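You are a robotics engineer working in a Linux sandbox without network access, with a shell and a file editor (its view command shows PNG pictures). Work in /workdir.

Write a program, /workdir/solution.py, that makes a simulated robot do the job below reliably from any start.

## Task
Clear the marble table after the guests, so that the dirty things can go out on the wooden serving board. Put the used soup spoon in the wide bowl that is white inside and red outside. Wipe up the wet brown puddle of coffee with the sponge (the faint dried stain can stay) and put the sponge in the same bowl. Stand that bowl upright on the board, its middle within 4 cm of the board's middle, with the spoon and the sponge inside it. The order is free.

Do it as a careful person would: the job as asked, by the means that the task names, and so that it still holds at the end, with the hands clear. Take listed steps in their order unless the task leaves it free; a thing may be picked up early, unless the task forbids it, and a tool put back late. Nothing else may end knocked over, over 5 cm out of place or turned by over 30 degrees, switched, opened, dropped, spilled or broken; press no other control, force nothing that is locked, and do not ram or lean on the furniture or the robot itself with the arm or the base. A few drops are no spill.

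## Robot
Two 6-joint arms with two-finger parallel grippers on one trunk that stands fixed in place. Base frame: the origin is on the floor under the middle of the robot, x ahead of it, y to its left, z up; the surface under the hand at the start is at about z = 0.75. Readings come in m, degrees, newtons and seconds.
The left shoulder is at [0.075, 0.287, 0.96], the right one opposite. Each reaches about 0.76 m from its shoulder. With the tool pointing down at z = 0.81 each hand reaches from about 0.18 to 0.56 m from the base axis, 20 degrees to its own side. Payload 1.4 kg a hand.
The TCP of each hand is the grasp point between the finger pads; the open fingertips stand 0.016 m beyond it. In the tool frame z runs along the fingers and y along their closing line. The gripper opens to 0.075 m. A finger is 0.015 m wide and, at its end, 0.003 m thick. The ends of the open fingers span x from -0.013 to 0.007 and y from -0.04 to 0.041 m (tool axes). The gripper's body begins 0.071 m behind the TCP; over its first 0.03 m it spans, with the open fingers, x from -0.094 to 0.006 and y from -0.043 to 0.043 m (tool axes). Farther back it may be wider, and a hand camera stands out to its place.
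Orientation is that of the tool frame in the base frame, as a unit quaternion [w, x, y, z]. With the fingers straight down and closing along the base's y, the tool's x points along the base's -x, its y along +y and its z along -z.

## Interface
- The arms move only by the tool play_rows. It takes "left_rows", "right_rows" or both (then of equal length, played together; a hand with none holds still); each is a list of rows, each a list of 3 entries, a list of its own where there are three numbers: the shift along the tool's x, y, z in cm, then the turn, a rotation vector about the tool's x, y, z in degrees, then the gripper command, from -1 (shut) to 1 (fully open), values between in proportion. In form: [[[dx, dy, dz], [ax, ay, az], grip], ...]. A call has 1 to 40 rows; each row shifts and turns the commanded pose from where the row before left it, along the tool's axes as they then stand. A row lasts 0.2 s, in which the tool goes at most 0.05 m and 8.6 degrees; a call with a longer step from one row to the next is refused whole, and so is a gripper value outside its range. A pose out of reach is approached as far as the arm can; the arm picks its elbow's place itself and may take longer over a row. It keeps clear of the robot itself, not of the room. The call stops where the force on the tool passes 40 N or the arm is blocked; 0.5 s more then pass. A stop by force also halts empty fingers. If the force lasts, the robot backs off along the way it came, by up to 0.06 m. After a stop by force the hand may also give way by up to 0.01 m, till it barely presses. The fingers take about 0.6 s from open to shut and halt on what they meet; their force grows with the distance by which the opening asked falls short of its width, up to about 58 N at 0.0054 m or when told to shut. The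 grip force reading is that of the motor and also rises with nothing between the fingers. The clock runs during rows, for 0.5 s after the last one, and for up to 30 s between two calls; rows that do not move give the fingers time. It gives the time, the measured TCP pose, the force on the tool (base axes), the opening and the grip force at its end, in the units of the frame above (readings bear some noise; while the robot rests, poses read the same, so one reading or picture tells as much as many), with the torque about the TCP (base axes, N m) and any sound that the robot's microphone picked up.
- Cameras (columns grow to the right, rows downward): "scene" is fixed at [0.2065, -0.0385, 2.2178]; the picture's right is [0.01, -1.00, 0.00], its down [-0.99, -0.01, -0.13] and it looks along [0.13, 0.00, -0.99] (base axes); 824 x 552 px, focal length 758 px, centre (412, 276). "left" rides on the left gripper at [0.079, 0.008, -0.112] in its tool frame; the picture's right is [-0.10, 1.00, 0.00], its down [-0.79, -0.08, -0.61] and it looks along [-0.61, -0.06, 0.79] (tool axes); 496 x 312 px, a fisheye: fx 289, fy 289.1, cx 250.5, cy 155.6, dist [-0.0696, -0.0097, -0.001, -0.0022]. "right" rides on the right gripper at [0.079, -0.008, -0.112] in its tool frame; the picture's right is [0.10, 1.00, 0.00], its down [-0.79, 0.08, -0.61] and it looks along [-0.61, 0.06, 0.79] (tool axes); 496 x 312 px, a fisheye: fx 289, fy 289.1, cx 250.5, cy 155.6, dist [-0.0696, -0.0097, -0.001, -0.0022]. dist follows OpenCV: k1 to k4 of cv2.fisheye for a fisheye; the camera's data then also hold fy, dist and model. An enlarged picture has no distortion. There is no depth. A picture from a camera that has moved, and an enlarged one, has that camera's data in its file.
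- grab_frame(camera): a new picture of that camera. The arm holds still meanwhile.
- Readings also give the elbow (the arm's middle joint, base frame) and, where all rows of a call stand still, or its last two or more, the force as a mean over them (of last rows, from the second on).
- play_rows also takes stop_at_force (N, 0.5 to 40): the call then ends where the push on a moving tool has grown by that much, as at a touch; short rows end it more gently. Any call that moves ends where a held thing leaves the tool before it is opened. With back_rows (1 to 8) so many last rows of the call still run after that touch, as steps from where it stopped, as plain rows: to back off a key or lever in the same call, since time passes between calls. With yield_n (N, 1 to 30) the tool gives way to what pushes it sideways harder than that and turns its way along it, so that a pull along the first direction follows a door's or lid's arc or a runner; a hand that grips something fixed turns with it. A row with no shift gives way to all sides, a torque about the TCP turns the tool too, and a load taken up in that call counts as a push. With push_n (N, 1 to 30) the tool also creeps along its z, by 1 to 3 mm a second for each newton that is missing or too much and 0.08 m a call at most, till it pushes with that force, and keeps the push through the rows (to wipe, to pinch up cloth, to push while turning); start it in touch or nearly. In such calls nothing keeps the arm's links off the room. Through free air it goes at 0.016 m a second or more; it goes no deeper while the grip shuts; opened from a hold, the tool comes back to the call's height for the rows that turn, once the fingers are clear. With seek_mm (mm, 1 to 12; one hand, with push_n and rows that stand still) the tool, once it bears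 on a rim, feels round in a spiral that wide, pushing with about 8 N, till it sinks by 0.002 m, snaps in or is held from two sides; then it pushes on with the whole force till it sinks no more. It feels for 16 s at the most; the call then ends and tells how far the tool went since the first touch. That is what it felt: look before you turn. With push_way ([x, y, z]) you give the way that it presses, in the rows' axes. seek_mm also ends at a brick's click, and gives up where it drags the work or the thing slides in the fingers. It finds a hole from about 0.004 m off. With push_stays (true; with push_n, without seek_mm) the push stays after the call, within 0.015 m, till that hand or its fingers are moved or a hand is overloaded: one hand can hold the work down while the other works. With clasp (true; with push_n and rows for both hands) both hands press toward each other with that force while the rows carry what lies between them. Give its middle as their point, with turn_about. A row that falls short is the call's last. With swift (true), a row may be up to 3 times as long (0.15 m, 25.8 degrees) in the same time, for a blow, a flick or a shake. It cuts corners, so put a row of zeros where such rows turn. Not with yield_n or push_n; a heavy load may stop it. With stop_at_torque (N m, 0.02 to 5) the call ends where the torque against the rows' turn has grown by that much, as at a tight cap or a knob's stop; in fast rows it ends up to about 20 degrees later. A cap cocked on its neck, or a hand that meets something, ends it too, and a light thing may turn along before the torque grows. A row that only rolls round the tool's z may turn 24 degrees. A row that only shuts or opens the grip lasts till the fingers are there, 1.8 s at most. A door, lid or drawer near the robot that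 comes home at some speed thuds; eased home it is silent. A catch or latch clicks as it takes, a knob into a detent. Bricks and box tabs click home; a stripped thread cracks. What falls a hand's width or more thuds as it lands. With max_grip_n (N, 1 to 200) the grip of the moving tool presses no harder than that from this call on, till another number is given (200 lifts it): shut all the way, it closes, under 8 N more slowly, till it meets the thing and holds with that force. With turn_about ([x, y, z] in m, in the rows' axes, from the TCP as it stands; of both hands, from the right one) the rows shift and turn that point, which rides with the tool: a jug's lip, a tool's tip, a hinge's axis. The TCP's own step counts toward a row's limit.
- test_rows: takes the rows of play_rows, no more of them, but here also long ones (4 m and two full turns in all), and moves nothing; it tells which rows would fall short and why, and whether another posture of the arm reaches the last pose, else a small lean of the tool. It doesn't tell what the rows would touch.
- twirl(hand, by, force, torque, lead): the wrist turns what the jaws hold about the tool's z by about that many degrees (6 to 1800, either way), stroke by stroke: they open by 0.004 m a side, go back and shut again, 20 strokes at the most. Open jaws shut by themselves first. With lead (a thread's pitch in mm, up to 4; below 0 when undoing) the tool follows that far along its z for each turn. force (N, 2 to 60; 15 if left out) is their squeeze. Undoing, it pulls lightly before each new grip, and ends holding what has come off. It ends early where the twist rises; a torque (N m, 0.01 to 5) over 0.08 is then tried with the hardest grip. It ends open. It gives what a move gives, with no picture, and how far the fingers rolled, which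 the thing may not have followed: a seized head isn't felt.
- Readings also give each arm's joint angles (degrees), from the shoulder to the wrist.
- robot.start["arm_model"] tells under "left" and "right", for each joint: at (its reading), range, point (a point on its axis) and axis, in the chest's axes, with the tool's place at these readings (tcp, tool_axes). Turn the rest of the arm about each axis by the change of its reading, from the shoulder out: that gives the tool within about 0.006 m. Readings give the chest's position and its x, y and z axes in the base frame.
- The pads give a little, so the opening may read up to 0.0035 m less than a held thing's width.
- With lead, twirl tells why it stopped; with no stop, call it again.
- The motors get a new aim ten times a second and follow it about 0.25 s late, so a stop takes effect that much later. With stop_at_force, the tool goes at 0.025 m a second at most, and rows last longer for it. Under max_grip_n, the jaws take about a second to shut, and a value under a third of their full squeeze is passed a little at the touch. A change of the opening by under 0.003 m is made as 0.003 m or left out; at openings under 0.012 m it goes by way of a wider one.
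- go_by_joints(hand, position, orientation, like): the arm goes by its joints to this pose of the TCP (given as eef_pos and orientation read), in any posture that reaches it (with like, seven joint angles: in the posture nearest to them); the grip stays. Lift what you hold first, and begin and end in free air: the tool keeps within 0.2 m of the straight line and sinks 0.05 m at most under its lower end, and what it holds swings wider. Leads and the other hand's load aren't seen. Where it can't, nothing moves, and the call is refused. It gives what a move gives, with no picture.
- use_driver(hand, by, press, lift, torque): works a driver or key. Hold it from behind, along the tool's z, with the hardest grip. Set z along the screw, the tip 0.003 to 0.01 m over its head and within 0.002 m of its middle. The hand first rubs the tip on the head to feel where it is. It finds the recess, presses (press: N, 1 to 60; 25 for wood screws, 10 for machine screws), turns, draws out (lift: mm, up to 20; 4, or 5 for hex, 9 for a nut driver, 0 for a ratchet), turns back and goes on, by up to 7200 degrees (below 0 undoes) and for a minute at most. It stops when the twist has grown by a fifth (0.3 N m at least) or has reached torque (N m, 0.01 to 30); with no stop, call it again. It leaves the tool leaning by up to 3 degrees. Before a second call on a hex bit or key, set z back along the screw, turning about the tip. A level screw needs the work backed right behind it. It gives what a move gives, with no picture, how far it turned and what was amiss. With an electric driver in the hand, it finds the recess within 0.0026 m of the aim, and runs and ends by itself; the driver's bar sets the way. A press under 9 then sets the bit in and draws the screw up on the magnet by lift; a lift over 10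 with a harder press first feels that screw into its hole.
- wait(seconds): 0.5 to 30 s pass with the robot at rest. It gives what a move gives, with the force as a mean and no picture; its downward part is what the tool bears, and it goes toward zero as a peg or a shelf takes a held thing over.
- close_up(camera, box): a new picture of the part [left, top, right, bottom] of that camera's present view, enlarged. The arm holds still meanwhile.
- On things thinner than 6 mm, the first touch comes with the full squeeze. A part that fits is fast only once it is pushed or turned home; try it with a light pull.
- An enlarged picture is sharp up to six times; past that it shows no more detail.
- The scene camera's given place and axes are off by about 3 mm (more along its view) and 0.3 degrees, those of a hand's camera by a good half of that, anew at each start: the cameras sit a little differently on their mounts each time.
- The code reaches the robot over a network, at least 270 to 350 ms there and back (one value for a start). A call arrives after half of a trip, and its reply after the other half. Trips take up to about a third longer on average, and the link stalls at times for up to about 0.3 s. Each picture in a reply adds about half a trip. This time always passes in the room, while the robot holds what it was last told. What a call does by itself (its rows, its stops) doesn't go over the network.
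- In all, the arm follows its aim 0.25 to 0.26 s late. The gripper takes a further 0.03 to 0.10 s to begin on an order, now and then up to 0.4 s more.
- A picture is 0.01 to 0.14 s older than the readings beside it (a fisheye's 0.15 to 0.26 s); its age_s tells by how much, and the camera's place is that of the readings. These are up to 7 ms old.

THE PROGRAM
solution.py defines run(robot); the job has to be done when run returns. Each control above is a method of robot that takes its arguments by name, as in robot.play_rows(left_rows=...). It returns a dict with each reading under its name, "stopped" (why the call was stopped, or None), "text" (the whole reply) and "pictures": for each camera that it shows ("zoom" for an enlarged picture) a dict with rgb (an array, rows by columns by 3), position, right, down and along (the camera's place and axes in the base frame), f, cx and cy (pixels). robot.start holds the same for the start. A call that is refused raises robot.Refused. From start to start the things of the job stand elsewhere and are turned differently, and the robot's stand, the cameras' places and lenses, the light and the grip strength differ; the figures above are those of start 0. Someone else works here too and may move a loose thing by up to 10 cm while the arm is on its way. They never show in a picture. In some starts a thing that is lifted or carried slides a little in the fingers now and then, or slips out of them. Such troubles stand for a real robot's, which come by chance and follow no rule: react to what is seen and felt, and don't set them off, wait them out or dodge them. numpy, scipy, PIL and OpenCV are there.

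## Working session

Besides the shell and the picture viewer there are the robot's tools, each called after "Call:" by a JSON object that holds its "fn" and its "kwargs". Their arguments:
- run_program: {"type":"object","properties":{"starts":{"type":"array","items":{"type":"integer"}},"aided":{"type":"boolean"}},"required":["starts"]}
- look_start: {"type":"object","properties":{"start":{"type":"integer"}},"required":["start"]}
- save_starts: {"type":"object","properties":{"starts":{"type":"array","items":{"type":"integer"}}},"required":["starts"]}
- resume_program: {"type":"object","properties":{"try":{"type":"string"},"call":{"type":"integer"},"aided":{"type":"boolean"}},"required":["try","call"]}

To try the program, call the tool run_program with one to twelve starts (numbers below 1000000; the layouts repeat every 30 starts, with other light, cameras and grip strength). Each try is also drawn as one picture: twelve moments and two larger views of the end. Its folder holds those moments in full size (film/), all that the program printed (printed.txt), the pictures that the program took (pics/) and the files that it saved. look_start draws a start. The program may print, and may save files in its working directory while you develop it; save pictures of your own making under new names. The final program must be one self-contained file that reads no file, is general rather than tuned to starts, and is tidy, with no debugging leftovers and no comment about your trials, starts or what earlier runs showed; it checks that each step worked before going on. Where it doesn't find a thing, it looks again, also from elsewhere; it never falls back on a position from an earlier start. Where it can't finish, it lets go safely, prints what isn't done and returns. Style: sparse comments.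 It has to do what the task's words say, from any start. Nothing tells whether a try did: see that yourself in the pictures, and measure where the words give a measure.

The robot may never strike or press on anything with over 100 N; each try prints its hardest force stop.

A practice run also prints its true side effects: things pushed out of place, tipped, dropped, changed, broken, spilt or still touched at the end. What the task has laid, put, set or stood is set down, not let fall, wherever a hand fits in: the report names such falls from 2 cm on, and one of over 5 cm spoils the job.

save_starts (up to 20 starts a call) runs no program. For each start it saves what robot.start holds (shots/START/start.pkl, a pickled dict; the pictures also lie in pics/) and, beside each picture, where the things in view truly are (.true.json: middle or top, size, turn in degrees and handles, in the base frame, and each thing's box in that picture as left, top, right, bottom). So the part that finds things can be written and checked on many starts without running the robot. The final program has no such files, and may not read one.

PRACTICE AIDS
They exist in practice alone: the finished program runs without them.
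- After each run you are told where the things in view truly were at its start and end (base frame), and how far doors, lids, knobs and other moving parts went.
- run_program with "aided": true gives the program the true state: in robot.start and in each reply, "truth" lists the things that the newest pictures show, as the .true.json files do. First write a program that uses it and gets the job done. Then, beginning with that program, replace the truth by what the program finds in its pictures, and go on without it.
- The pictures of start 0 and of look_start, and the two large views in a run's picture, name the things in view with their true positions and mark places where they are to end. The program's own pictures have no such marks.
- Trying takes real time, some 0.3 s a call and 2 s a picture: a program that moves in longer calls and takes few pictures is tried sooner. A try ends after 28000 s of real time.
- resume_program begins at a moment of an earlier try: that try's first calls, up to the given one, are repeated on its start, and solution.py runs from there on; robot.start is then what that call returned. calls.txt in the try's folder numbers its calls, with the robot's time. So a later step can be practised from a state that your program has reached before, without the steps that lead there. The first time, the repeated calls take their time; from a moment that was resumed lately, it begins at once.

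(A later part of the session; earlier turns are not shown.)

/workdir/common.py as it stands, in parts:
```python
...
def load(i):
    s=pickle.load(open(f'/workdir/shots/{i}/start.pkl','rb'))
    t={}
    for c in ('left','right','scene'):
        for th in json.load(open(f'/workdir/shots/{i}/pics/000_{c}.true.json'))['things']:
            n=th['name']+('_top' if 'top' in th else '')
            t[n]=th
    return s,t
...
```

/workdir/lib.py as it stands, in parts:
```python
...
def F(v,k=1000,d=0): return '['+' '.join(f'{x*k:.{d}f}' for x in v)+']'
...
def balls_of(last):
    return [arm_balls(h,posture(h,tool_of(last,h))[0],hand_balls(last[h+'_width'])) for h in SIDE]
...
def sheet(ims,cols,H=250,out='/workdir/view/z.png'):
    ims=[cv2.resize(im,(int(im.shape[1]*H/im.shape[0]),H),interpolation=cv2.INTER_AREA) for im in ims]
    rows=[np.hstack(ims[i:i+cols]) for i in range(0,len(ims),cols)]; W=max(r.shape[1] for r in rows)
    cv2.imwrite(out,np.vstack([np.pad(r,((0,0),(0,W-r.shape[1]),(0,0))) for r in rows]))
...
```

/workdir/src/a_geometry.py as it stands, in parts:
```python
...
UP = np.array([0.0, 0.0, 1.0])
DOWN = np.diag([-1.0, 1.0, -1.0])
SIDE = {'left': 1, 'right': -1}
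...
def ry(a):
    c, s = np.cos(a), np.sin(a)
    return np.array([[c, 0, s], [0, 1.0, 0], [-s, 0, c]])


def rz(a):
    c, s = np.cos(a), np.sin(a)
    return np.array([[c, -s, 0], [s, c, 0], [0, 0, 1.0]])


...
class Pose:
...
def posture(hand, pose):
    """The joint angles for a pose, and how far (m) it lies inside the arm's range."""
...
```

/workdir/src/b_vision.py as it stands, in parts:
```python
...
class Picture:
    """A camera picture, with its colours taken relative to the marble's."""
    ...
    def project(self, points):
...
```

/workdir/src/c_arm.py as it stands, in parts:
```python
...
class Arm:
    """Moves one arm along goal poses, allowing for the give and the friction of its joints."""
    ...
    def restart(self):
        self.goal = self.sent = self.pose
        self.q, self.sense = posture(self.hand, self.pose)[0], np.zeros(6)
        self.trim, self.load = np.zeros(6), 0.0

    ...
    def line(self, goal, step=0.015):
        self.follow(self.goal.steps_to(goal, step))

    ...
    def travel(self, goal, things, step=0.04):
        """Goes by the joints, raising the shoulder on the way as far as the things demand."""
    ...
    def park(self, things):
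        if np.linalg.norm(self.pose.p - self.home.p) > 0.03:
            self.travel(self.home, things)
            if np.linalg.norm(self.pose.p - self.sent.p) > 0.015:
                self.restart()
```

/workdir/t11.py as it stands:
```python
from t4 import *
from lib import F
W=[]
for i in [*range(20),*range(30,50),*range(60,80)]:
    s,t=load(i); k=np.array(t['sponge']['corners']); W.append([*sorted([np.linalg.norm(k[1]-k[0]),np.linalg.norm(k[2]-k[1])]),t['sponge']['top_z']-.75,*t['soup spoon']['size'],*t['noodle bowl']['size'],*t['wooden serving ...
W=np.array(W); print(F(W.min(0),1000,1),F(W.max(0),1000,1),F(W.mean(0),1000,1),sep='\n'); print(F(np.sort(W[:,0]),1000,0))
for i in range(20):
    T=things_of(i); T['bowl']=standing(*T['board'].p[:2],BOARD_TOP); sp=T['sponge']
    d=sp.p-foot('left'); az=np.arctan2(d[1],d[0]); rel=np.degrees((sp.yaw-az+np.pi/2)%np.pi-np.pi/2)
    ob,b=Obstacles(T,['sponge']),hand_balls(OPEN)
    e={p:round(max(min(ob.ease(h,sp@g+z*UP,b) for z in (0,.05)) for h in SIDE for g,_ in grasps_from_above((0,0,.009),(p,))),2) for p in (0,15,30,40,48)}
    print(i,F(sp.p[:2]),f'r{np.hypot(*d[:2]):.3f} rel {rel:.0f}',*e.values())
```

```bash
cd /workdir && sed -i "s/,\*t\['wooden serving board'\]\['size'\]//" t11.py && python3 t11.py; head -13 dev/e6.py; grep -E "drag|down|up" runs/00[4-5]_start[01]/printed.txt | cut -c1-220 | head -30
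```

```text
[59.1 88.5 32.0 177.0 45.0 18.0 190.0 187.0 85.0]
[65.8 93.6 32.0 177.0 45.0 18.0 190.0 187.0 85.0]
[62.0 90.6 32.0 177.0 45.0 18.0 190.0 187.0 85.0]
[59 59 59 59 59 59 59 60 60 60 60 60 60 60 60 60 60 60 60 60 60 60 60 60 61 61 61 61 61 62 62 62 62 62 62 62 62 62 62 62 62 62 65 65 65 65 65 65 65 65 65 65 65 66 66 66 66 66 66 66]
0 [676 177] r0.628 rel -10 -2.14 -2.08 -2.01 0.78 0.66
1 [688 264] r0.629 rel 66 -2.09 -2.09 -2.07 -2.05 -2.04
2 [630 207] r0.578 rel -58 -2.03 -2.04 -2.01 0.38 0.66
3 [582 217] r0.529 rel -10 -2.05 0.48 1.0 1.0 0.66
4 [653 259] r0.594 rel 60 -2.05 -2.06 -2.03 -2.01 0.22
5 [636 245] r0.579 rel -27 -2.09 -2.03 0.71 1.0 0.66
6 [525 309] r0.465 rel 28 0.52 1.0 1.0 1.0 0.66
7 [533 215] r0.481 rel -32 0.17 1.0 1.0 1.0 0.66
8 [618 199] r0.567 rel 24 -2.08 -2.02 1.0 1.0 0.66
9 [654 158] r0.611 rel 57 -2.06 -2.07 -2.04 -2.02 0.03
10 [699 -35] r0.721 rel 66 -2.16 -2.14 -2.08 -2.03 -2.0
11 [606 338] r0.547 rel 61 -2.0 -2.01 0.46 0.9 0.66
12 [476 289] r0.416 rel -14 1.0 1.0 1.0 1.0 0.66
13 [597 299] r0.537 rel 62 0.19 -2.0 0.71 1.0 0.66
14 [553 216] r0.500 rel 56 -2.0 0.92 1.0 1.0 0.66
15 [642 261] r0.583 rel 46 -2.04 -2.04 0.11 0.84 0.66
16 [742 230] r0.686 rel -57 -2.13 -2.15 -2.11 -2.09 -2.07
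17 [695 217] r0.640 rel -34 -2.09 -2.09 -2.04 -2.0 0.62
18 [533 185] r0.487 rel -23 -2.0 1.0 1.0 1.0 0.66
19 [558 312] r0.498 rel -35 -2.01 1.0 1.0 1.0 0.66
def run(robot):
    L,Rr=Arm(robot,'left'),Arm(robot,'right')
    T=truth(robot.start); cam=robot.start['pictures']['scene']
    Rr.swing(np.array([0.2,-0.45,1.0]),aim(-0.8))
    c,yaw=sponge_truth(T)
    d=c-foot('left'); az=np.arctan2(d[1],d[0]); u=np.array([np.cos(az),np.sin(az),0])
    R=aim(az-np.pi/2,0,np.radians(52))
    tip=np.array([c[0],c[1],0.782])-0.005*u; p=tip-0.016*R[:,2]
    print(ik('left',p,R),ik('left',p+.04*UP,R))
    L.swing(p+.04*UP,R,grip=-1); settle(L,p+.03*UP,R,1); L.log('pre'); robot.grab_frame(camera='left')
    for k in range(6):
        L.line(L.cp-.01*UP,step=.005); L.log('down')
    robot.grab_frame(camera='left'); peek(robot,'down','scene',['sponge'])
runs/005_start0/printed.txt:[30.7] right down: p [ 0.424  -0.2404  0.8464] p-cmd [-16.4   3.2 -14.8] rot [0.7 4.9 1. ] F [ 1.4  0.8 -1.5] T [0.13, 0.28, 0.2] w 0.0122 gf 57.9 stop None 
runs/005_start0/printed.txt:[31.9] right down: p [ 0.4242 -0.2406  0.845 ] p-cmd [-16.2   3.  -11.2] rot [0.7 4.3 1. ] F [-1.7  0.8  2. ] T [0.14, 0.22, 0.12] w 0.0122 gf 57.6 stop None 
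runs/005_start0/printed.txt:    down {'bowl': ([0.505, -0.216, 0.813], 5, 73.0), 'board': ([0.517, -0.242, 0.759], 0, 178.0)}
runs/005_start0/printed.txt:[33.6] right down: p [ 0.4266 -0.2397  0.843 ] p-cmd [-13.8   3.9  -8.2] rot [0.8 3.6 1. ] F [-0.2 -0.8  2.3] T [0.09, 0.21, 0.17] w 0.0122 gf 58.0 stop None 
runs/005_start0/printed.txt:[34.8] right down: p [ 0.4301 -0.2397  0.8408] p-cmd [-10.3   3.9  -5.4] rot [1.  2.5 0.9] F [-2.5 -0.5  1.8] T [0.12, 0.17, 0.13] w 0.0122 gf 57.9 stop None 
runs/005_start0/printed.txt:    down {'bowl': ([0.512, -0.215, 0.813], 4, 72.0), 'board': ([0.517, -0.242, 0.759], 0, 178.0)}
runs/005_start0/printed.txt:[36.5] right down: p [ 0.4339 -0.2389  0.8388] p-cmd [-6.5  4.7 -2.4] rot [1.1 1.8 0.9] F [-2.3  1.1  2.7] T [0.21, 0.04, 0.13] w 0.0122 gf 58.0 stop None 
runs/005_start0/printed.txt:[37.7] right down: p [ 0.4369 -0.2383  0.837 ] p-cmd [-3.5  5.3  0.8] rot [1.2 1.  0.8] F [-2.4  0.7  3.4] T [0.21, 0.05, 0.15] w 0.0122 gf 58.0 stop None 
runs/005_start0/printed.txt:    down {'bowl': ([0.52, -0.214, 0.812], 2, 72.0), 'board': ([0.517, -0.242, 0.759], 0, 178.0)}
runs/005_start0/printed.txt:[39.4] right down: p [ 0.4387 -0.2379  0.8353] p-cmd [-1.7  5.7  4.1] rot [1.3 0.5 0.8] F [-2.4 -0.1  4.4] T [0.26, -0.03, 0.17] w 0.0122 gf 58.0 stop None 
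runs/005_start0/printed.txt:[40.6] right down: p [ 0.4424 -0.237   0.8328] p-cmd [2.  6.6 6.6] rot [ 1.7 -0.6  0.7] F [-2.3  0.   5.3] T [0.32, 0.15, 0.16] w 0.0122 gf 57.7 stop None 
runs/005_start0/printed.txt:    down {'bowl': ([0.526, -0.213, 0.811], 1, 72.0), 'board': ([0.517, -0.242, 0.759], 0, 178.0)}
```

```bash
cd /workdir && cat > t12.py <<'EOF'
from lib import *
ims=[]
for run,ns in (('runs/015_start1',(98,101,109)),('runs/013_start19',(89,67))):
    fr={f['n']:f for f in pickle.load(open(run+'/frames.pkl','rb'))}
    for n in ns:
        f=fr[n]; P=Picture(f['cam'],balls_of(f['last'])); b=np.array(f['truth']['sponge']['box']) if 'sponge' in f['truth'] else None
        m=(P.blue>.42)&(P.red<-.1)&(P.light>-1.2)
        c=P.project(np.array(f['truth']['sponge']['centre'])).astype(int); r=25 if f['cam']['f']>500 else 70
        w=np.zeros_like(m); w[max(c[1]-r,0):c[1]+r,max(c[0]-r,0):c[0]+r]=1
        print(run,n,*[F(np.percentile(x[m&w],[5,50,95]),1,2) for x in (P.red,P.blue,P.light)])
        im=f['cam']['rgb'][...,::-1].copy(); im2=im.copy(); im2[(P.blue>.42)&(P.red<-.2)&(P.light>-1.5)]=(0,0,255); ims+=[im,im2]
sheet(ims,4,280)
EOF
python3 t12.py
```

```text
Traceback (most recent call last):
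  File "/workdir/t12.py", line 6, in <module>
    f=fr[n]; P=Picture(f['cam'],balls_of(f['last'])); b=np.array(f['truth']['sponge']['box']) if 'sponge' in f['truth'] else None
                                                                 ~~~~~~~~~~~~~~~~~~~~^^^^^^^
KeyError: 'box'
```

View /workdir/view/z.png

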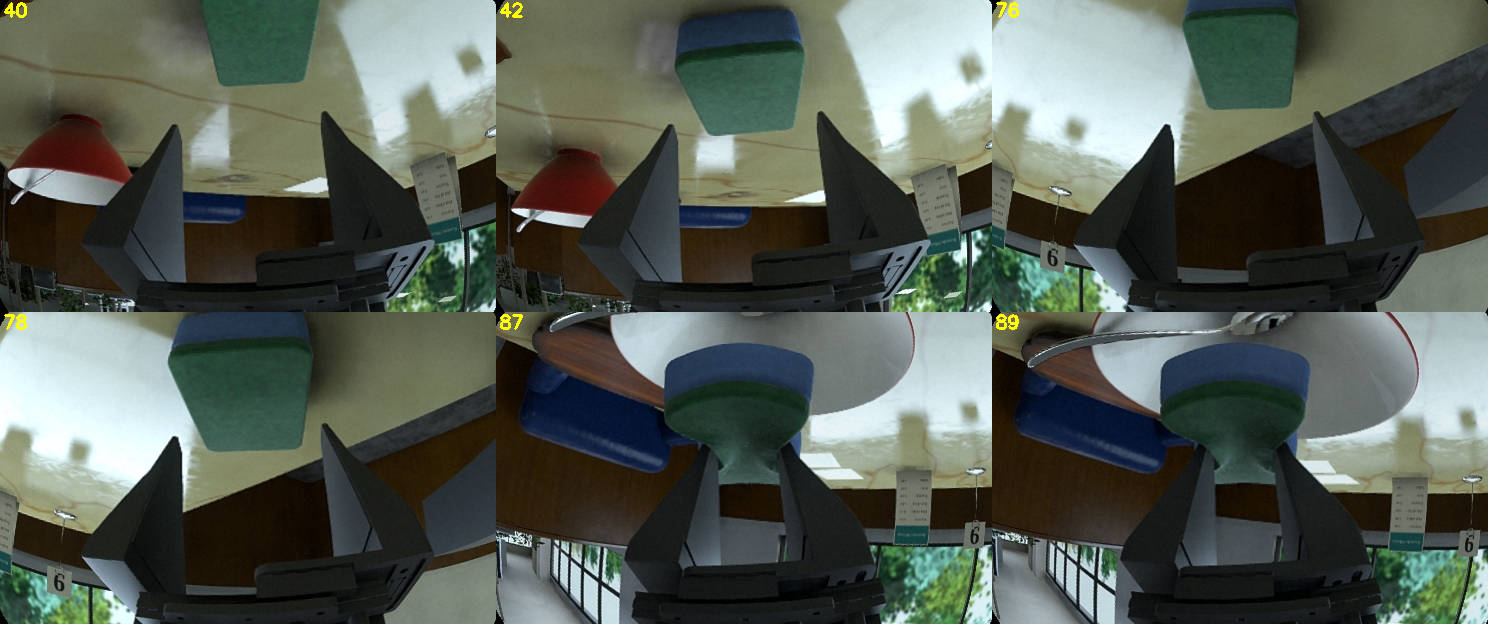

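```bash
cd /workdir && sed -i "s/; b=np.array(f\['truth'\]\['sponge'\]\['box'\]) if 'sponge' in f\['truth'\] else None//" t12.py && python3 t12.py
```

```text
runs/015_start1 98 [-0.44 -0.36 -0.26] [0.51 0.68 0.70] [-0.53 -0.11 0.04]
runs/015_start1 101 [-0.38 -0.33 -0.18] [0.44 0.57 0.63] [-0.56 -0.02 0.23]
runs/015_start1 109 [-0.39 -0.36 -0.28] [0.52 0.66 0.68] [-0.74 -0.06 0.06]
runs/013_start19 89 [-0.39 -0.34 -0.23] [0.49 0.67 0.69] [-0.61 -0.25 -0.17]
runs/013_start19 67 [-0.37 -0.32 -0.23] [0.47 0.59 0.65] [-1.09 -0.75 -0.51]
```

View /workdir/view/z.png

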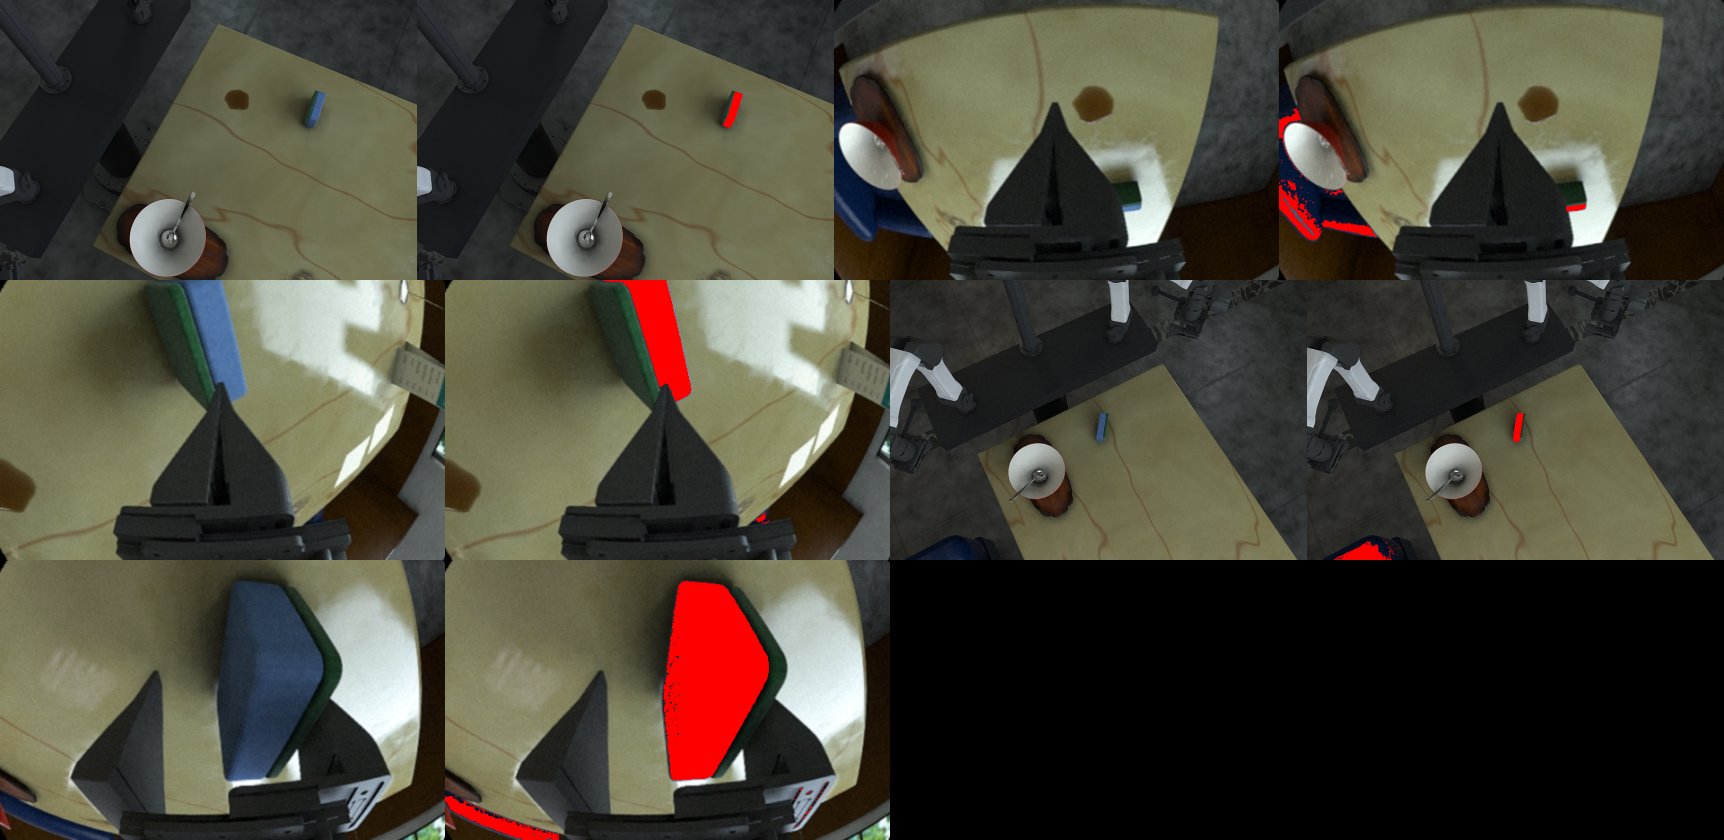

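```bash
cd /workdir && grep -n "" runs/015_start12/calls.txt | sed -n '104,112p' | cut -c1-700; python3 - <<'EOF'
from lib import *
for x,z,t in ((.27,1.03,0),(.45,1.03,0),(.42,.98,0),(.45,1.03,.4),(.4,1.0,.2)):
    q,m=posture('left',Pose((x,.18,z),ry(-t)@DOWN)); print(x,z,t,F(np.degrees(q),1),round(m,3))
print(F(np.degrees(posture('left',Pose((0.2, 0.45, 1.0), rz(0.8) @ DOWN))[0]),1))
EOF
```

```text
104:104 181.9 s grab_frame
105:105 185.3 s play_rows
106:106 187.1 s play_rows
107:107 187.4 s grab_frame
108:108 188.7 s play_rows
109:109 191.9 s play_rows
110:110 192.3 s grab_frame
111:111 194.4 s play_rows
112:112 197.5 s play_rows
0.27 1.03 0 [-25 3 90 87 -0 25] 0.004
0.45 1.03 0 [-15 54 14 112 -0 15] -0.084
0.42 0.98 0 [-17 36 58 87 -0 17] 0.005
0.45 1.03 0.4 [-18 21 69 69 7 17] 0.059
0.4 1.0 0.2 [-19 19 77 73 4 19] 0.051
[47 -5 105 80 -0 -1]
```

```bash
cd /workdir && cat > dev/short.py <<'EOF'
def run(robot):
    arms = {h: Arm(robot, h) for h in SIDE}
    for a in arms.values(): a.park({})
    a = arms['left']; f = robot.play_rows
    class R:
        def play_rows(self, **k):
            r = f(**k); print(len(k['left_rows']), 'rows', r['stopped'], [x for x in r if not x.startswith(('left', 'right', 'chest'))], r['text'][:420].replace('\n', ' | ')); return r
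    a.robot = R()
    def log(t): print(t, np.round(a.pose.p, 3), 'sent', np.round(a.sent.p, 3))
    a.travel(Pose((0.45, 0.18, 1.03), DOWN), {}); log('far')
    a.line(a.goal + -0.02 * UP); log('down')
    a.restart(); a.line(a.goal + -0.02 * UP); log('down after restart')
    a.travel(Pose((0.42, 0.18, 0.96), DOWN), {}); log('ok')
    a.line(a.goal + 0.04 * UP); log('up 4')
    a.line(a.goal + -0.04 * UP); log('back')
    a.line(a.goal + np.array([0.16, 0, 0])); log('out 16')
    a.line(a.goal + np.array([-0.16, 0, 0])); log('back')
EOF
cat src/a_geometry.py src/b_vision.py src/c_arm.py dev/short.py > solution.py
```

```text
(no output)
```

Call:
{"fn": "run_program", "kwargs": {"starts": [12], "aided": true}}

```text
start 12: the program ran to its end; ended at 18 s after 10 calls; force stops 0; side effects: dish sponge was laid on the spill, not wiped over it; picture: runs/016_start12/film.png
truly, at the start (base frame, m): soup spoon middle [0.399, -0.092, 0.759], turned -64.0 degrees; noodle bowl middle [0.545, 0.028, 0.792], turned 44.0 degrees; sponge middle [0.476, 0.289, 0.766]; wooden serving board top [0.73, -0.114, 0.768], turned -125.0 degrees; wooden serving board middle [0.73, -0.114, 0.759], turned -125.0 degrees
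truly, at the end (base frame, m): soup spoon middle [0.399, -0.092, 0.759], turned -64.0 degrees; noodle bowl middle [0.545, 0.028, 0.792], turned 44.0 degrees; sponge middle [0.476, 0.289, 0.766]; wooden serving board top [0.73, -0.114, 0.768], turned -125.0 degrees; wooden serving board middle [0.73, -0.114, 0.759], turned -125.0 degrees
rip_force: 0.1 | left_joint angles: [16.9, 34.2, 0.0, 63.8, 81.5, 90.4, 16.7] | left_elbow: [0.2211, 0.251, 1.1781] | right_eef_pos: [0.1992, -0.4482, 1.0002] | right_orientation: [0.0, 0.387, 0.922, 0.001] | right_ft_force: [1.3, -0.7, -0.3
ok [0.42  0.179 0.963] sent [0.42  0.18  0.958]
3 rows None ['stopped', 'text', 'time', 'truth', 'pictures'] time: 13.6 | left_eef_pos: [0.4195, 0.179, 0.9861] | left_orientation: [0.004, 0.001, 1.0, 0.002] | left_ft_force: [-4.3, 1.0, -1.8] | left_ft_torque: [-0.01, -0.05, -0.05] | left_width: 0.075 | left_grip_force: 0.1 | left_joint angles: [16.8, 35.2, 0.0, 56.9, 87.5, 90.3, 16.7] | left_elbow: [0.2248, 0.2501, 1.1761] | left hand out of reach, approached as far as the arm can: row 3 (row 3: joint 4 at its end (1 is at the shoulder); sho
up 4 [0.42  0.179 0.986] sent [0.42  0.18  0.998]
3 rows None ['stopped', 'text', 'time', 'truth', 'pictures'] time: 15.1 | left_eef_pos: [0.4198, 0.1781, 0.9486] | left_orientation: [0.009, 0.001, 1.0, 0.001] | left_ft_force: [8.5, -2.8, 2.7] | left_ft_torque: [-0.03, 0.1, -0.01] | left_width: 0.075 | left_grip_force: 0.1 | left_joint angles: [17.0, 33.5, 0.0, 68.2, 77.3, 90.4, 16.8] | left_elbow: [0.2181, 0.2518, 1.18] | right_eef_pos: [0.1991, -0.4481, 1.0001] | right_orientation: [0.0, 0.387, 0.922, 0.001] | right_ft_force: [-0.1, -0.6, 0.1] | r
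back [0.42  0.178 0.949] sent [0.42  0.18  0.962]
11 rows None ['stopped', 'text', 'time', 'truth', 'pictures'] time: 16.8 | left_eef_pos: [0.4709, 0.1805, 0.9517] | left_orientation: [0.016, -0.002, 1.0, 0.001] | left_ft_force: [-7.2, 0.3, -2.0] | left_ft_torque: [-0.02, -0.03, 0.05] | left_width: 0.075 | left_grip_force: 0.0 | left_joint angles: [14.9, 48.5, 0.0, 41.9, 87.9, 90.5, 15.1] | left_elbow: [0.27, 0.2438, 1.1351] | left hand out of reach, approached as far as the arm can: row 4 (row 4: joint 4 at its end (1 is at the shoulder); shor
out 16 [0.471 0.18  0.952] sent [0.502 0.2   0.921]
11 rows None ['stopped', 'text', 'time', 'truth', 'pictures'] time: 18.1 | left_eef_pos: [0.4645, 0.1791, 0.9503] | left_orientation: [0.008, -0.002, 1.0, 0.002] | left_ft_force: [-2.1, 0.9, -3.2] | left_ft_torque: [-0.02, -0.09, -0.03] | left_width: 0.075 | left_grip_force: 0.0 | left_joint angles: [15.2, 47.5, 0.0, 44.1, 87.6, 90.5, 15.4] | left_elbow: [0.267, 0.2439, 1.138] | left hand out of reach, approached as far as the arm can: row 2 (row 2: joint 4 at its end (1 is at the shoulder); sho
back [0.464 0.179 0.95 ] sent [0.42  0.18  0.962]
```

```bash
cd /workdir && ls && cat build.sh && wc -l src/*.py && cat src/a_geometry.py src/b_vision.py
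```

```text
build.sh
common.py
dev
ed.py
fr.py
kin.py
last.sh
lib.py
log.sh
mont.py
ov.py
pics
runs
shots
solution.py
src
start0
t1.py
t10.py
t11.py
t12.py
t2.py
t3.py
t4.py
t5.py
t6.py
t7.py
t8.py
t9.py
view
#!/bin/bash
cd /workdir
if [ "$1" = final ]; then cat src/[a-e]_*.py > solution.py; else cat src/[a-e]_*.py src/z_spy.py > solution.py; fi
python3 -c "import solution"
  169 src/a_geometry.py
  148 src/b_vision.py
  126 src/c_arm.py
  122 src/d_plan.py
  410 src/e_job.py
   75 src/z_spy.py
 1050 total
"""Clears the table: spoon and sponge into the bowl, puddle wiped up, bowl onto the board."""
from itertools import product

import cv2
import numpy as np
from scipy.ndimage import median_filter, uniform_filter1d
from scipy.spatial import cKDTree
from scipy.spatial.transform import Rotation

TABLE, BOARD_TOP = 0.75, 0.768
RIM_RADIUS, RIM_HEIGHT = 0.095, 0.085
UP = np.array([0.0, 0.0, 1.0])
DOWN = np.diag([-1.0, 1.0, -1.0])
SIDE = {'left': 1, 'right': -1}
UPPER, FORE, FORE_BEND = 0.264, np.hypot(0.245, 0.06), np.arctan2(0.06, 0.245)
WRIST, HAND = 0.074, np.array([0.044, 0.0, 0.1663])
Q_MIN = np.radians([-148, -88, 2, -88, -88, -118])
Q_MAX = np.radians([173, 118, 175, 88, 88, 118])
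STIFFNESS = np.array([80.0, 80.0, 80.0, 10.0, 10.0, 10.0])
FRICTION = np.radians([0.2, 0.62, 0.42, 0.28, 0.4, 0.26])
OPEN = 0.075


class Setback(Exception):
    """A step did not go as planned; the table has to be looked at anew."""


# ---------------------------------------------------------------- geometry

def rx(a):
    c, s = np.cos(a), np.sin(a)
    return np.array([[1.0, 0, 0], [0, c, -s], [0, s, c]])


def ry(a):
    c, s = np.cos(a), np.sin(a)
    return np.array([[c, 0, s], [0, 1.0, 0], [-s, 0, c]])


def rz(a):
    c, s = np.cos(a), np.sin(a)
    return np.array([[c, -s, 0], [s, c, 0], [0, 0, 1.0]])


def heading(a):
    return np.array([np.cos(a), np.sin(a), 0.0])


def wrap(a):
    return (a + np.pi) % (2 * np.pi) - np.pi


def apart(a, b):
    return np.hypot(a[0] - b[0], a[1] - b[1])


def around(n):
    return np.arange(n) * 2 * np.pi / n


class Pose:
    def __init__(self, p, R):
        self.p, self.R = np.array(p, float), R

    def __matmul__(self, other):
        return Pose(self.p + self.R @ other.p, self.R @ other.R)

    def __add__(self, shift):
        return Pose(self.p + shift, self.R)

    def inverse(self):
        return Pose(-self.R.T @ self.p, self.R.T)

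    def carry(self, points):
        return self.p + points @ self.R.T

    def back(self, distance):
        return self + -distance * self.R[:, 2]

    def steps_to(self, other, step):
        spin = Rotation.from_matrix(self.R.T @ other.R).as_rotvec()
        n = int(max(np.linalg.norm(other.p - self.p) / step, np.linalg.norm(spin) / min(0.14, 5 * step))) + 1
        return [Pose(self.p + (other.p - self.p) * t, self.R @ Rotation.from_rotvec(spin * t).as_matrix())
                for t in np.arange(1, n + 1) / n]

    @property
    def yaw(self):
        return np.arctan2(self.R[1, 0], self.R[0, 0])


def foot(hand):
    return np.array([0.06, 0.3 * SIDE[hand], 0.96])


def links(hand, q):
    """The elbow, the two joints of the wrist and the tool's pose."""
    fore = q[1] + q[2] - np.pi / 2
    pitch = fore + q[3]
    chain = [[0.02, 0, 0] + UPPER * ry(q[1])[:, 2], FORE * ry(fore - FORE_BEND)[:, 0], WRIST * ry(pitch)[:, 0]]
    joints = foot(hand) + np.cumsum(chain, 0) @ rz(q[0]).T
    R = rz(q[0]) @ ry(pitch - np.pi / 2) @ rx(q[4]) @ rz(q[5]) @ DOWN
    return joints, Pose(joints[2] + R @ HAND, R)


def posture(hand, pose):
    """The joint angles for a pose, and how far (m) it lies inside the arm's range."""
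    w = pose.p - pose.R @ HAND - foot(hand)
    swing = np.arctan2(w[1], w[0])
    M = rz(-swing) @ pose.R @ DOWN
    pitch = np.arctan2(M[0, 2], M[2, 2]) + np.pi / 2
    r, z = np.hypot(w[0], w[1]) - 0.02 - WRIST * np.cos(pitch), w[2] + WRIST * np.sin(pitch)
    d = np.hypot(r, z)
    inner, rise, tilt = np.clip([(UPPER ** 2 + FORE ** 2 - d * d) / (2 * UPPER * FORE),
                                 (UPPER ** 2 + d * d - FORE ** 2) / (2 * UPPER * d), -M[1, 2]], -1, 1)
    shoulder, elbow = np.arctan2(r, z) - np.arccos(rise), np.pi - np.arccos(inner) + FORE_BEND
    q = np.array([swing, shoulder, elbow, wrap(pitch - shoulder - elbow + np.pi / 2),
                  np.arcsin(tilt), np.arctan2(M[1, 0], M[1, 1])])
    return q, min(UPPER + FORE - d, 0.2 * np.minimum(q - Q_MIN, Q_MAX - q).min())


def hand_balls(width):
    """The gripper as balls (x, y, z, radius) in the tool frame."""
    rods = [((-0.044, 0, -0.1, 0.032), (-0.044, 0, -0.175, 0.042), 4),
            ((0.0, 0, -0.12, 0.012), (0.088, 0, -0.118, 0.02), 5)]
    rods += [((-0.078, y, -0.074, 0.018), (-0.008, y, -0.074, 0.018), 4) for y in (-0.029, 0, 0.029)]
    rods += [((0.001, s * (width / 2 + 0.001), 0.012, 0.004), (x, s * (width / 2 + 0.014), -0.048, 0.014), 8)
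             for s in (-1, 1) for x in (-0.005, -0.032, -0.06)]
    return np.vstack([np.linspace(*rod) for rod in rods])


def arm_balls(hand, q, in_hand):
    joints, tool = links(hand, q)
    arm = np.vstack([np.linspace(joints[0], joints[1], 8), joints[1:].mean(0)])
    return np.vstack([tool.carry(in_hand[:, :3]), arm]), np.r_[in_hand[:, 3], np.full(len(arm), 0.042)]


def loop(a, b, z, power=2.0, x=0.0, n=40):
    c, s = np.cos(around(n)), np.sin(around(n))
    r = (np.abs(c / a) ** power + np.abs(s / b) ** power) ** (-1 / power)
    return np.column_stack([x + r * c, r * s, np.full(n, z)])


def bowl_radius(height):
    return np.interp(height, [0, 0.008, 0.02, 0.04, 0.06, RIM_HEIGHT], [0.031, 0.032, 0.046, 0.064, 0.079, RIM_RADIUS])


# Each thing is a list of convex parts, given by points round the middle of its underside.
SHAPES = {
    'bowl': [np.vstack([loop(bowl_radius(h), bowl_radius(h), h) for h in np.linspace(0, RIM_HEIGHT, 9)])],
    'board': [np.vstack([loop(0.16 * k, 0.077 * k, 0.014, 2.8, n=64) for k in (1, 0.8, 0.6, 0.4, 0.2)])],
    'sponge': [np.vstack([loop(0.045 * k, 0.03 * k, z, 8, n=32) for k, z in ((1, 0.002), (1, 0.031), (0.5, 0.032))])],
    'sponge on edge': [np.vstack([loop(0.045, 0.016, z, 8, n=32) for z in (0.002, 0.059)])],
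    'spoon': [loop(0.0225, 0.0225, 0.01, x=0.066, n=16),
              np.vstack([np.linspace((-0.087, 0.006 * s, 0.006), (0.044, 0.003 * s, 0.016), 12) for s in (-1, 1)])],
}


def standing(x, y, z, yaw=0.0):
    return Pose((x, y, z), rz(yaw))


def points_of(name, pose):
    return pose.carry(np.vstack(SHAPES[name]))


def holding(name, grasp, width, radius=0.003):
    """The gripper's balls together with those of a thing in it."""
    thing = points_of(name, grasp.inverse())
    return np.vstack([hand_balls(width), np.column_stack([thing, np.full(len(thing), radius)])])


# ---------------------------------------------------------------- vision

def tints(rgb):
    f = np.log(rgb.astype(np.float32) + 4)
    return np.stack([f[..., 0] - f[..., 1], f[..., 2] - f[..., 1], f[..., 1]], -1)


def disc(radius):
    return cv2.getStructuringElement(cv2.MORPH_ELLIPSE, (2 * int(radius) + 1,) * 2)


def draw(canvas, parts):
    for part in parts:
        cv2.fillConvexPoly(canvas, cv2.convexHull(np.round(part * 16).astype(np.int32)), 1, shift=4)
    return canvas


class Picture:
    """A camera picture, with its colours taken relative to the marble's."""

    def __init__(self, cam, arms=()):
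        self.cam = cam
        self.rgb = cv2.GaussianBlur(cam['rgb'], (0, 0), 0.6)
        tint = tints(self.rgb)
        olive = (tint[..., 1] < -0.15) & (np.abs(tint[..., 0]) < 0.22) & (tint[..., 2] > np.log(45))
        marble = np.median(tint[olive], 0) if olive.mean() > 0.03 else (0.0, -0.29, 4.8)
        self.red, self.blue, self.light = np.moveaxis(tint - marble, -1, 0)
        self.marble = (np.abs(self.red) < 0.24) & (np.abs(self.blue + 0.05) < 0.18) & (self.light > -0.9)
        self.seen = np.ones(olive.shape, np.uint8)
        for centres, radii in arms:
            ahead = (centres - cam['position']) @ cam['along'] > 0.04
            sizes = radii * cam['f'] / np.linalg.norm(centres - cam['position'], axis=1)
            for at, size in zip(self.project(centres[ahead]), sizes[ahead]):
                cv2.circle(self.seen, (int(at[0]), int(at[1])), int(1.1 * size + 6), 0, -1)

    def project(self, points):
        cam = self.cam
        d = points - cam['position']
        x, y, z = d @ cam['right'], d @ cam['down'], d @ cam['along']
        if cam.get('model') != 'fisheye':
            return np.stack([cam['cx'] + cam['f'] * x / z, cam['cy'] + cam['f'] * y / z], -1)
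        r = np.hypot(x, y) + 1e-9
        t = np.minimum(np.arctan2(r, z), 1.3)
        t = t * np.polyval([*cam['dist'][::-1], 1], t * t)
        return np.stack([cam['cx'] + cam['f'] * t * x / r, cam['cy'] + cam['fy'] * t * y / r], -1)

    def from_above(self, image, z, centre, half, cell):
        """An image laid onto a level plane: its cells' values and places."""
        t = np.arange(-half, half + cell / 2, cell)
        places = np.stack(np.broadcast_arrays(centre[0] + t[None, :], centre[1] + t[:, None], z), -1)
        at = self.project(places).astype(np.float32)
        return cv2.remap(image.astype(np.float32), at[..., 0], at[..., 1], cv2.INTER_LINEAR), places

    def covered(self, things, margin, but=None):
        parts = [self.project(things[name].carry(part)) for name in things if name != but for part in SHAPES[name]]
        return cv2.dilate(draw(np.zeros_like(self.seen), parts), disc(margin)) > 0

    def table(self):
        count, labels, stats, _ = cv2.connectedComponentsWithStats(
            cv2.morphologyEx(self.marble.astype(np.uint8), cv2.MORPH_OPEN, disc(3)))
        areas = stats[:, cv2.CC_STAT_AREA] * (np.arange(count) > 0)
        wide = np.isin(labels, np.flatnonzero(areas > 0.1 * areas.max()))
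        return draw(np.zeros_like(self.seen), [np.argwhere(wide)[:, ::-1]] if wide.any() else []) > 0

    def evidence(self, name, where=True):
        """For each pixel: 1 looks like the thing, -1 cannot be it, 0 does not tell."""
        red, blue, light = self.red, self.blue, self.light
        if name == 'board':
            like, unlike = (red > 0.27) & (blue < 0.25) & (light < -0.5), self.marble & (light > -0.6)
        elif name == 'sponge':
            like, unlike = (red < -0.36) & (light > -1.7), red > -0.25
        else:
            scale = self.cam['f'] / (self.cam['position'][2] - TABLE)
            odd = tints(self.rgb) - tints(cv2.medianBlur(self.rgb, 2 * min(int(0.04 * scale), 50) + 1))
            like = ((odd[..., 1] > 0.11) | (np.abs(odd[..., 2]) > 0.3)) & (red > -0.3) & (blue > 0.08)
            unlike = ~like
        return (like.astype(np.float32) - (unlike & ~like)) * (self.seen & where)

    def votes(self, name, pose, evidence):
        parts = [self.project(pose.carry(part)) for part in SHAPES[name]]
        low = np.maximum(np.vstack(parts).min(0).astype(int), 0)
        high = np.maximum(np.vstack(parts).max(0).astype(int) + 2, low)
        window = evidence[low[1]:high[1], low[0]:high[0]]
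        if not window.size:
            return np.zeros(1)
        return window[draw(np.zeros(window.shape, np.uint8), [part - low for part in parts]) > 0]

    def fit(self, name, guess, evidence, step=0.008):
        """Slides and turns the thing's outline onto the evidence; gives its pose and how well it agrees."""
        moves = np.array(list(product((0, -1, 1), (0, -1, 1), (0, -12, 12))))
        pose = guess
        while step > 0.0004:
            near = [Pose(pose.p + (x, y, 0), rz(turn) @ pose.R) for x, y, turn in step * moves]
            k = np.argmax([self.votes(name, each, evidence).sum() for each in near])
            pose, step = near[k], step if k else step / 2
        votes = self.votes(name, pose, evidence)
        return pose, votes.sum() / max(np.abs(votes).sum(), 0.25 * len(votes), 1)

    def search(self, name, z, evidence, centre=(0.55, 0.0), half=0.45, yaws=None):
        """Finds a thing whose middle lies in a square of the table."""
        cell, n = {'spoon': (0.003, 36), 'board': (0.006, 33)}.get(name, (0.004, 20))
        plan, places = self.from_above(evidence, z + SHAPES[name][0][:, 2].mean(), centre, half + n * cell, cell)
        found = []
        for yaw in yaws if yaws is not None else around(60) if name == 'spoon' else around(24) / 2:
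            parts = [(part @ rz(yaw).T)[:, :2] / cell + n for part in SHAPES[name]]
            shape = draw(np.zeros((2 * n + 1,) * 2, np.float32), parts)
            fringe = cv2.dilate(shape, disc(5)) - cv2.dilate(shape, disc(2))
            score = (cv2.matchTemplate(plan, shape / shape.sum(), cv2.TM_CCORR)
                     - cv2.matchTemplate(np.maximum(plan, 0), fringe / fringe.sum(), cv2.TM_CCORR))
            found.append((score.max(), *places[n:-n, n:-n].reshape(-1, 3)[score.argmax(), :2], yaw))
        _, x, y, yaw = max(found)
        return self.fit(name, standing(x, y, z, yaw), evidence, 0.004)

    def bowl(self, heights, centre=(0.55, 0.0), half=0.45):
        """Finds the bowl by the edge of its white inside; gives its pose and the share of that edge seen."""
        white = np.clip((self.blue - 0.17) / 0.07, -1, 1) * (np.abs(self.red) < 0.2) * (self.light > -0.35)
        white = np.where(white > 0, white, -1) * self.seen
        cell = 0.002
        radius = np.hypot(*np.mgrid[-55:56, -55:56]) * cell - (RIM_RADIUS - 0.0015)
        ring = (-np.sign(radius) * np.clip(1 - np.abs(radius) / 0.012, 0, 1)).astype(np.float32)
        ring = np.where(ring > 0, ring / ring[ring > 0].sum(), -ring / ring[ring < 0].sum()) / 2
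        found = []
        for z in heights:
            plan, places = self.from_above(white, z + RIM_HEIGHT, centre, half + 0.11, cell)
            score = cv2.matchTemplate(plan, ring, cv2.TM_CCORR)
            found.append((score.max(), *places[55:-55, 55:-55].reshape(-1, 3)[score.argmax(), :2], z))
        share, x, y, z = max(found)
        return standing(x, y, z), share

    def handle(self, bowl):
        """The direction in which a narrow thing crosses the bowl's white wall, and its contrast."""
        rings = [loop(bowl_radius(h), bowl_radius(h), h, n=180) for h in np.linspace(0.045, 0.074, 10)]
        at = self.project(bowl.p + np.array(rings)).astype(np.float32)
        sponge = cv2.dilate((self.evidence('sponge') > 0).astype(np.uint8), disc(8))
        light, hidden = (cv2.remap(image, at[..., 0], at[..., 1], cv2.INTER_LINEAR) for image in (self.light, sponge))
        odd = np.abs(light - median_filter(light, (1, 21), mode='wrap')) * (hidden == 0)
        contrast = np.percentile(uniform_filter1d(odd, 5, mode='wrap'), 65, axis=0)
        return around(180)[contrast.argmax()], contrast.max()

    def coffee(self, centre, half, where):
        """The patches of coffee in a square of the table, largest first: their areas and points."""
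        cell = half / 150
        plan, places = self.from_above((self.red > 0.22) & (self.blue < -0.2) & where, TABLE, centre, half, cell)
        count, labels = cv2.connectedComponents((plan > 0.5).astype(np.uint8))
        patches = sorted((places[labels == k] for k in range(1, count)), key=len, reverse=True)
        return [(len(patch) * cell ** 2, patch) for patch in patches]
```

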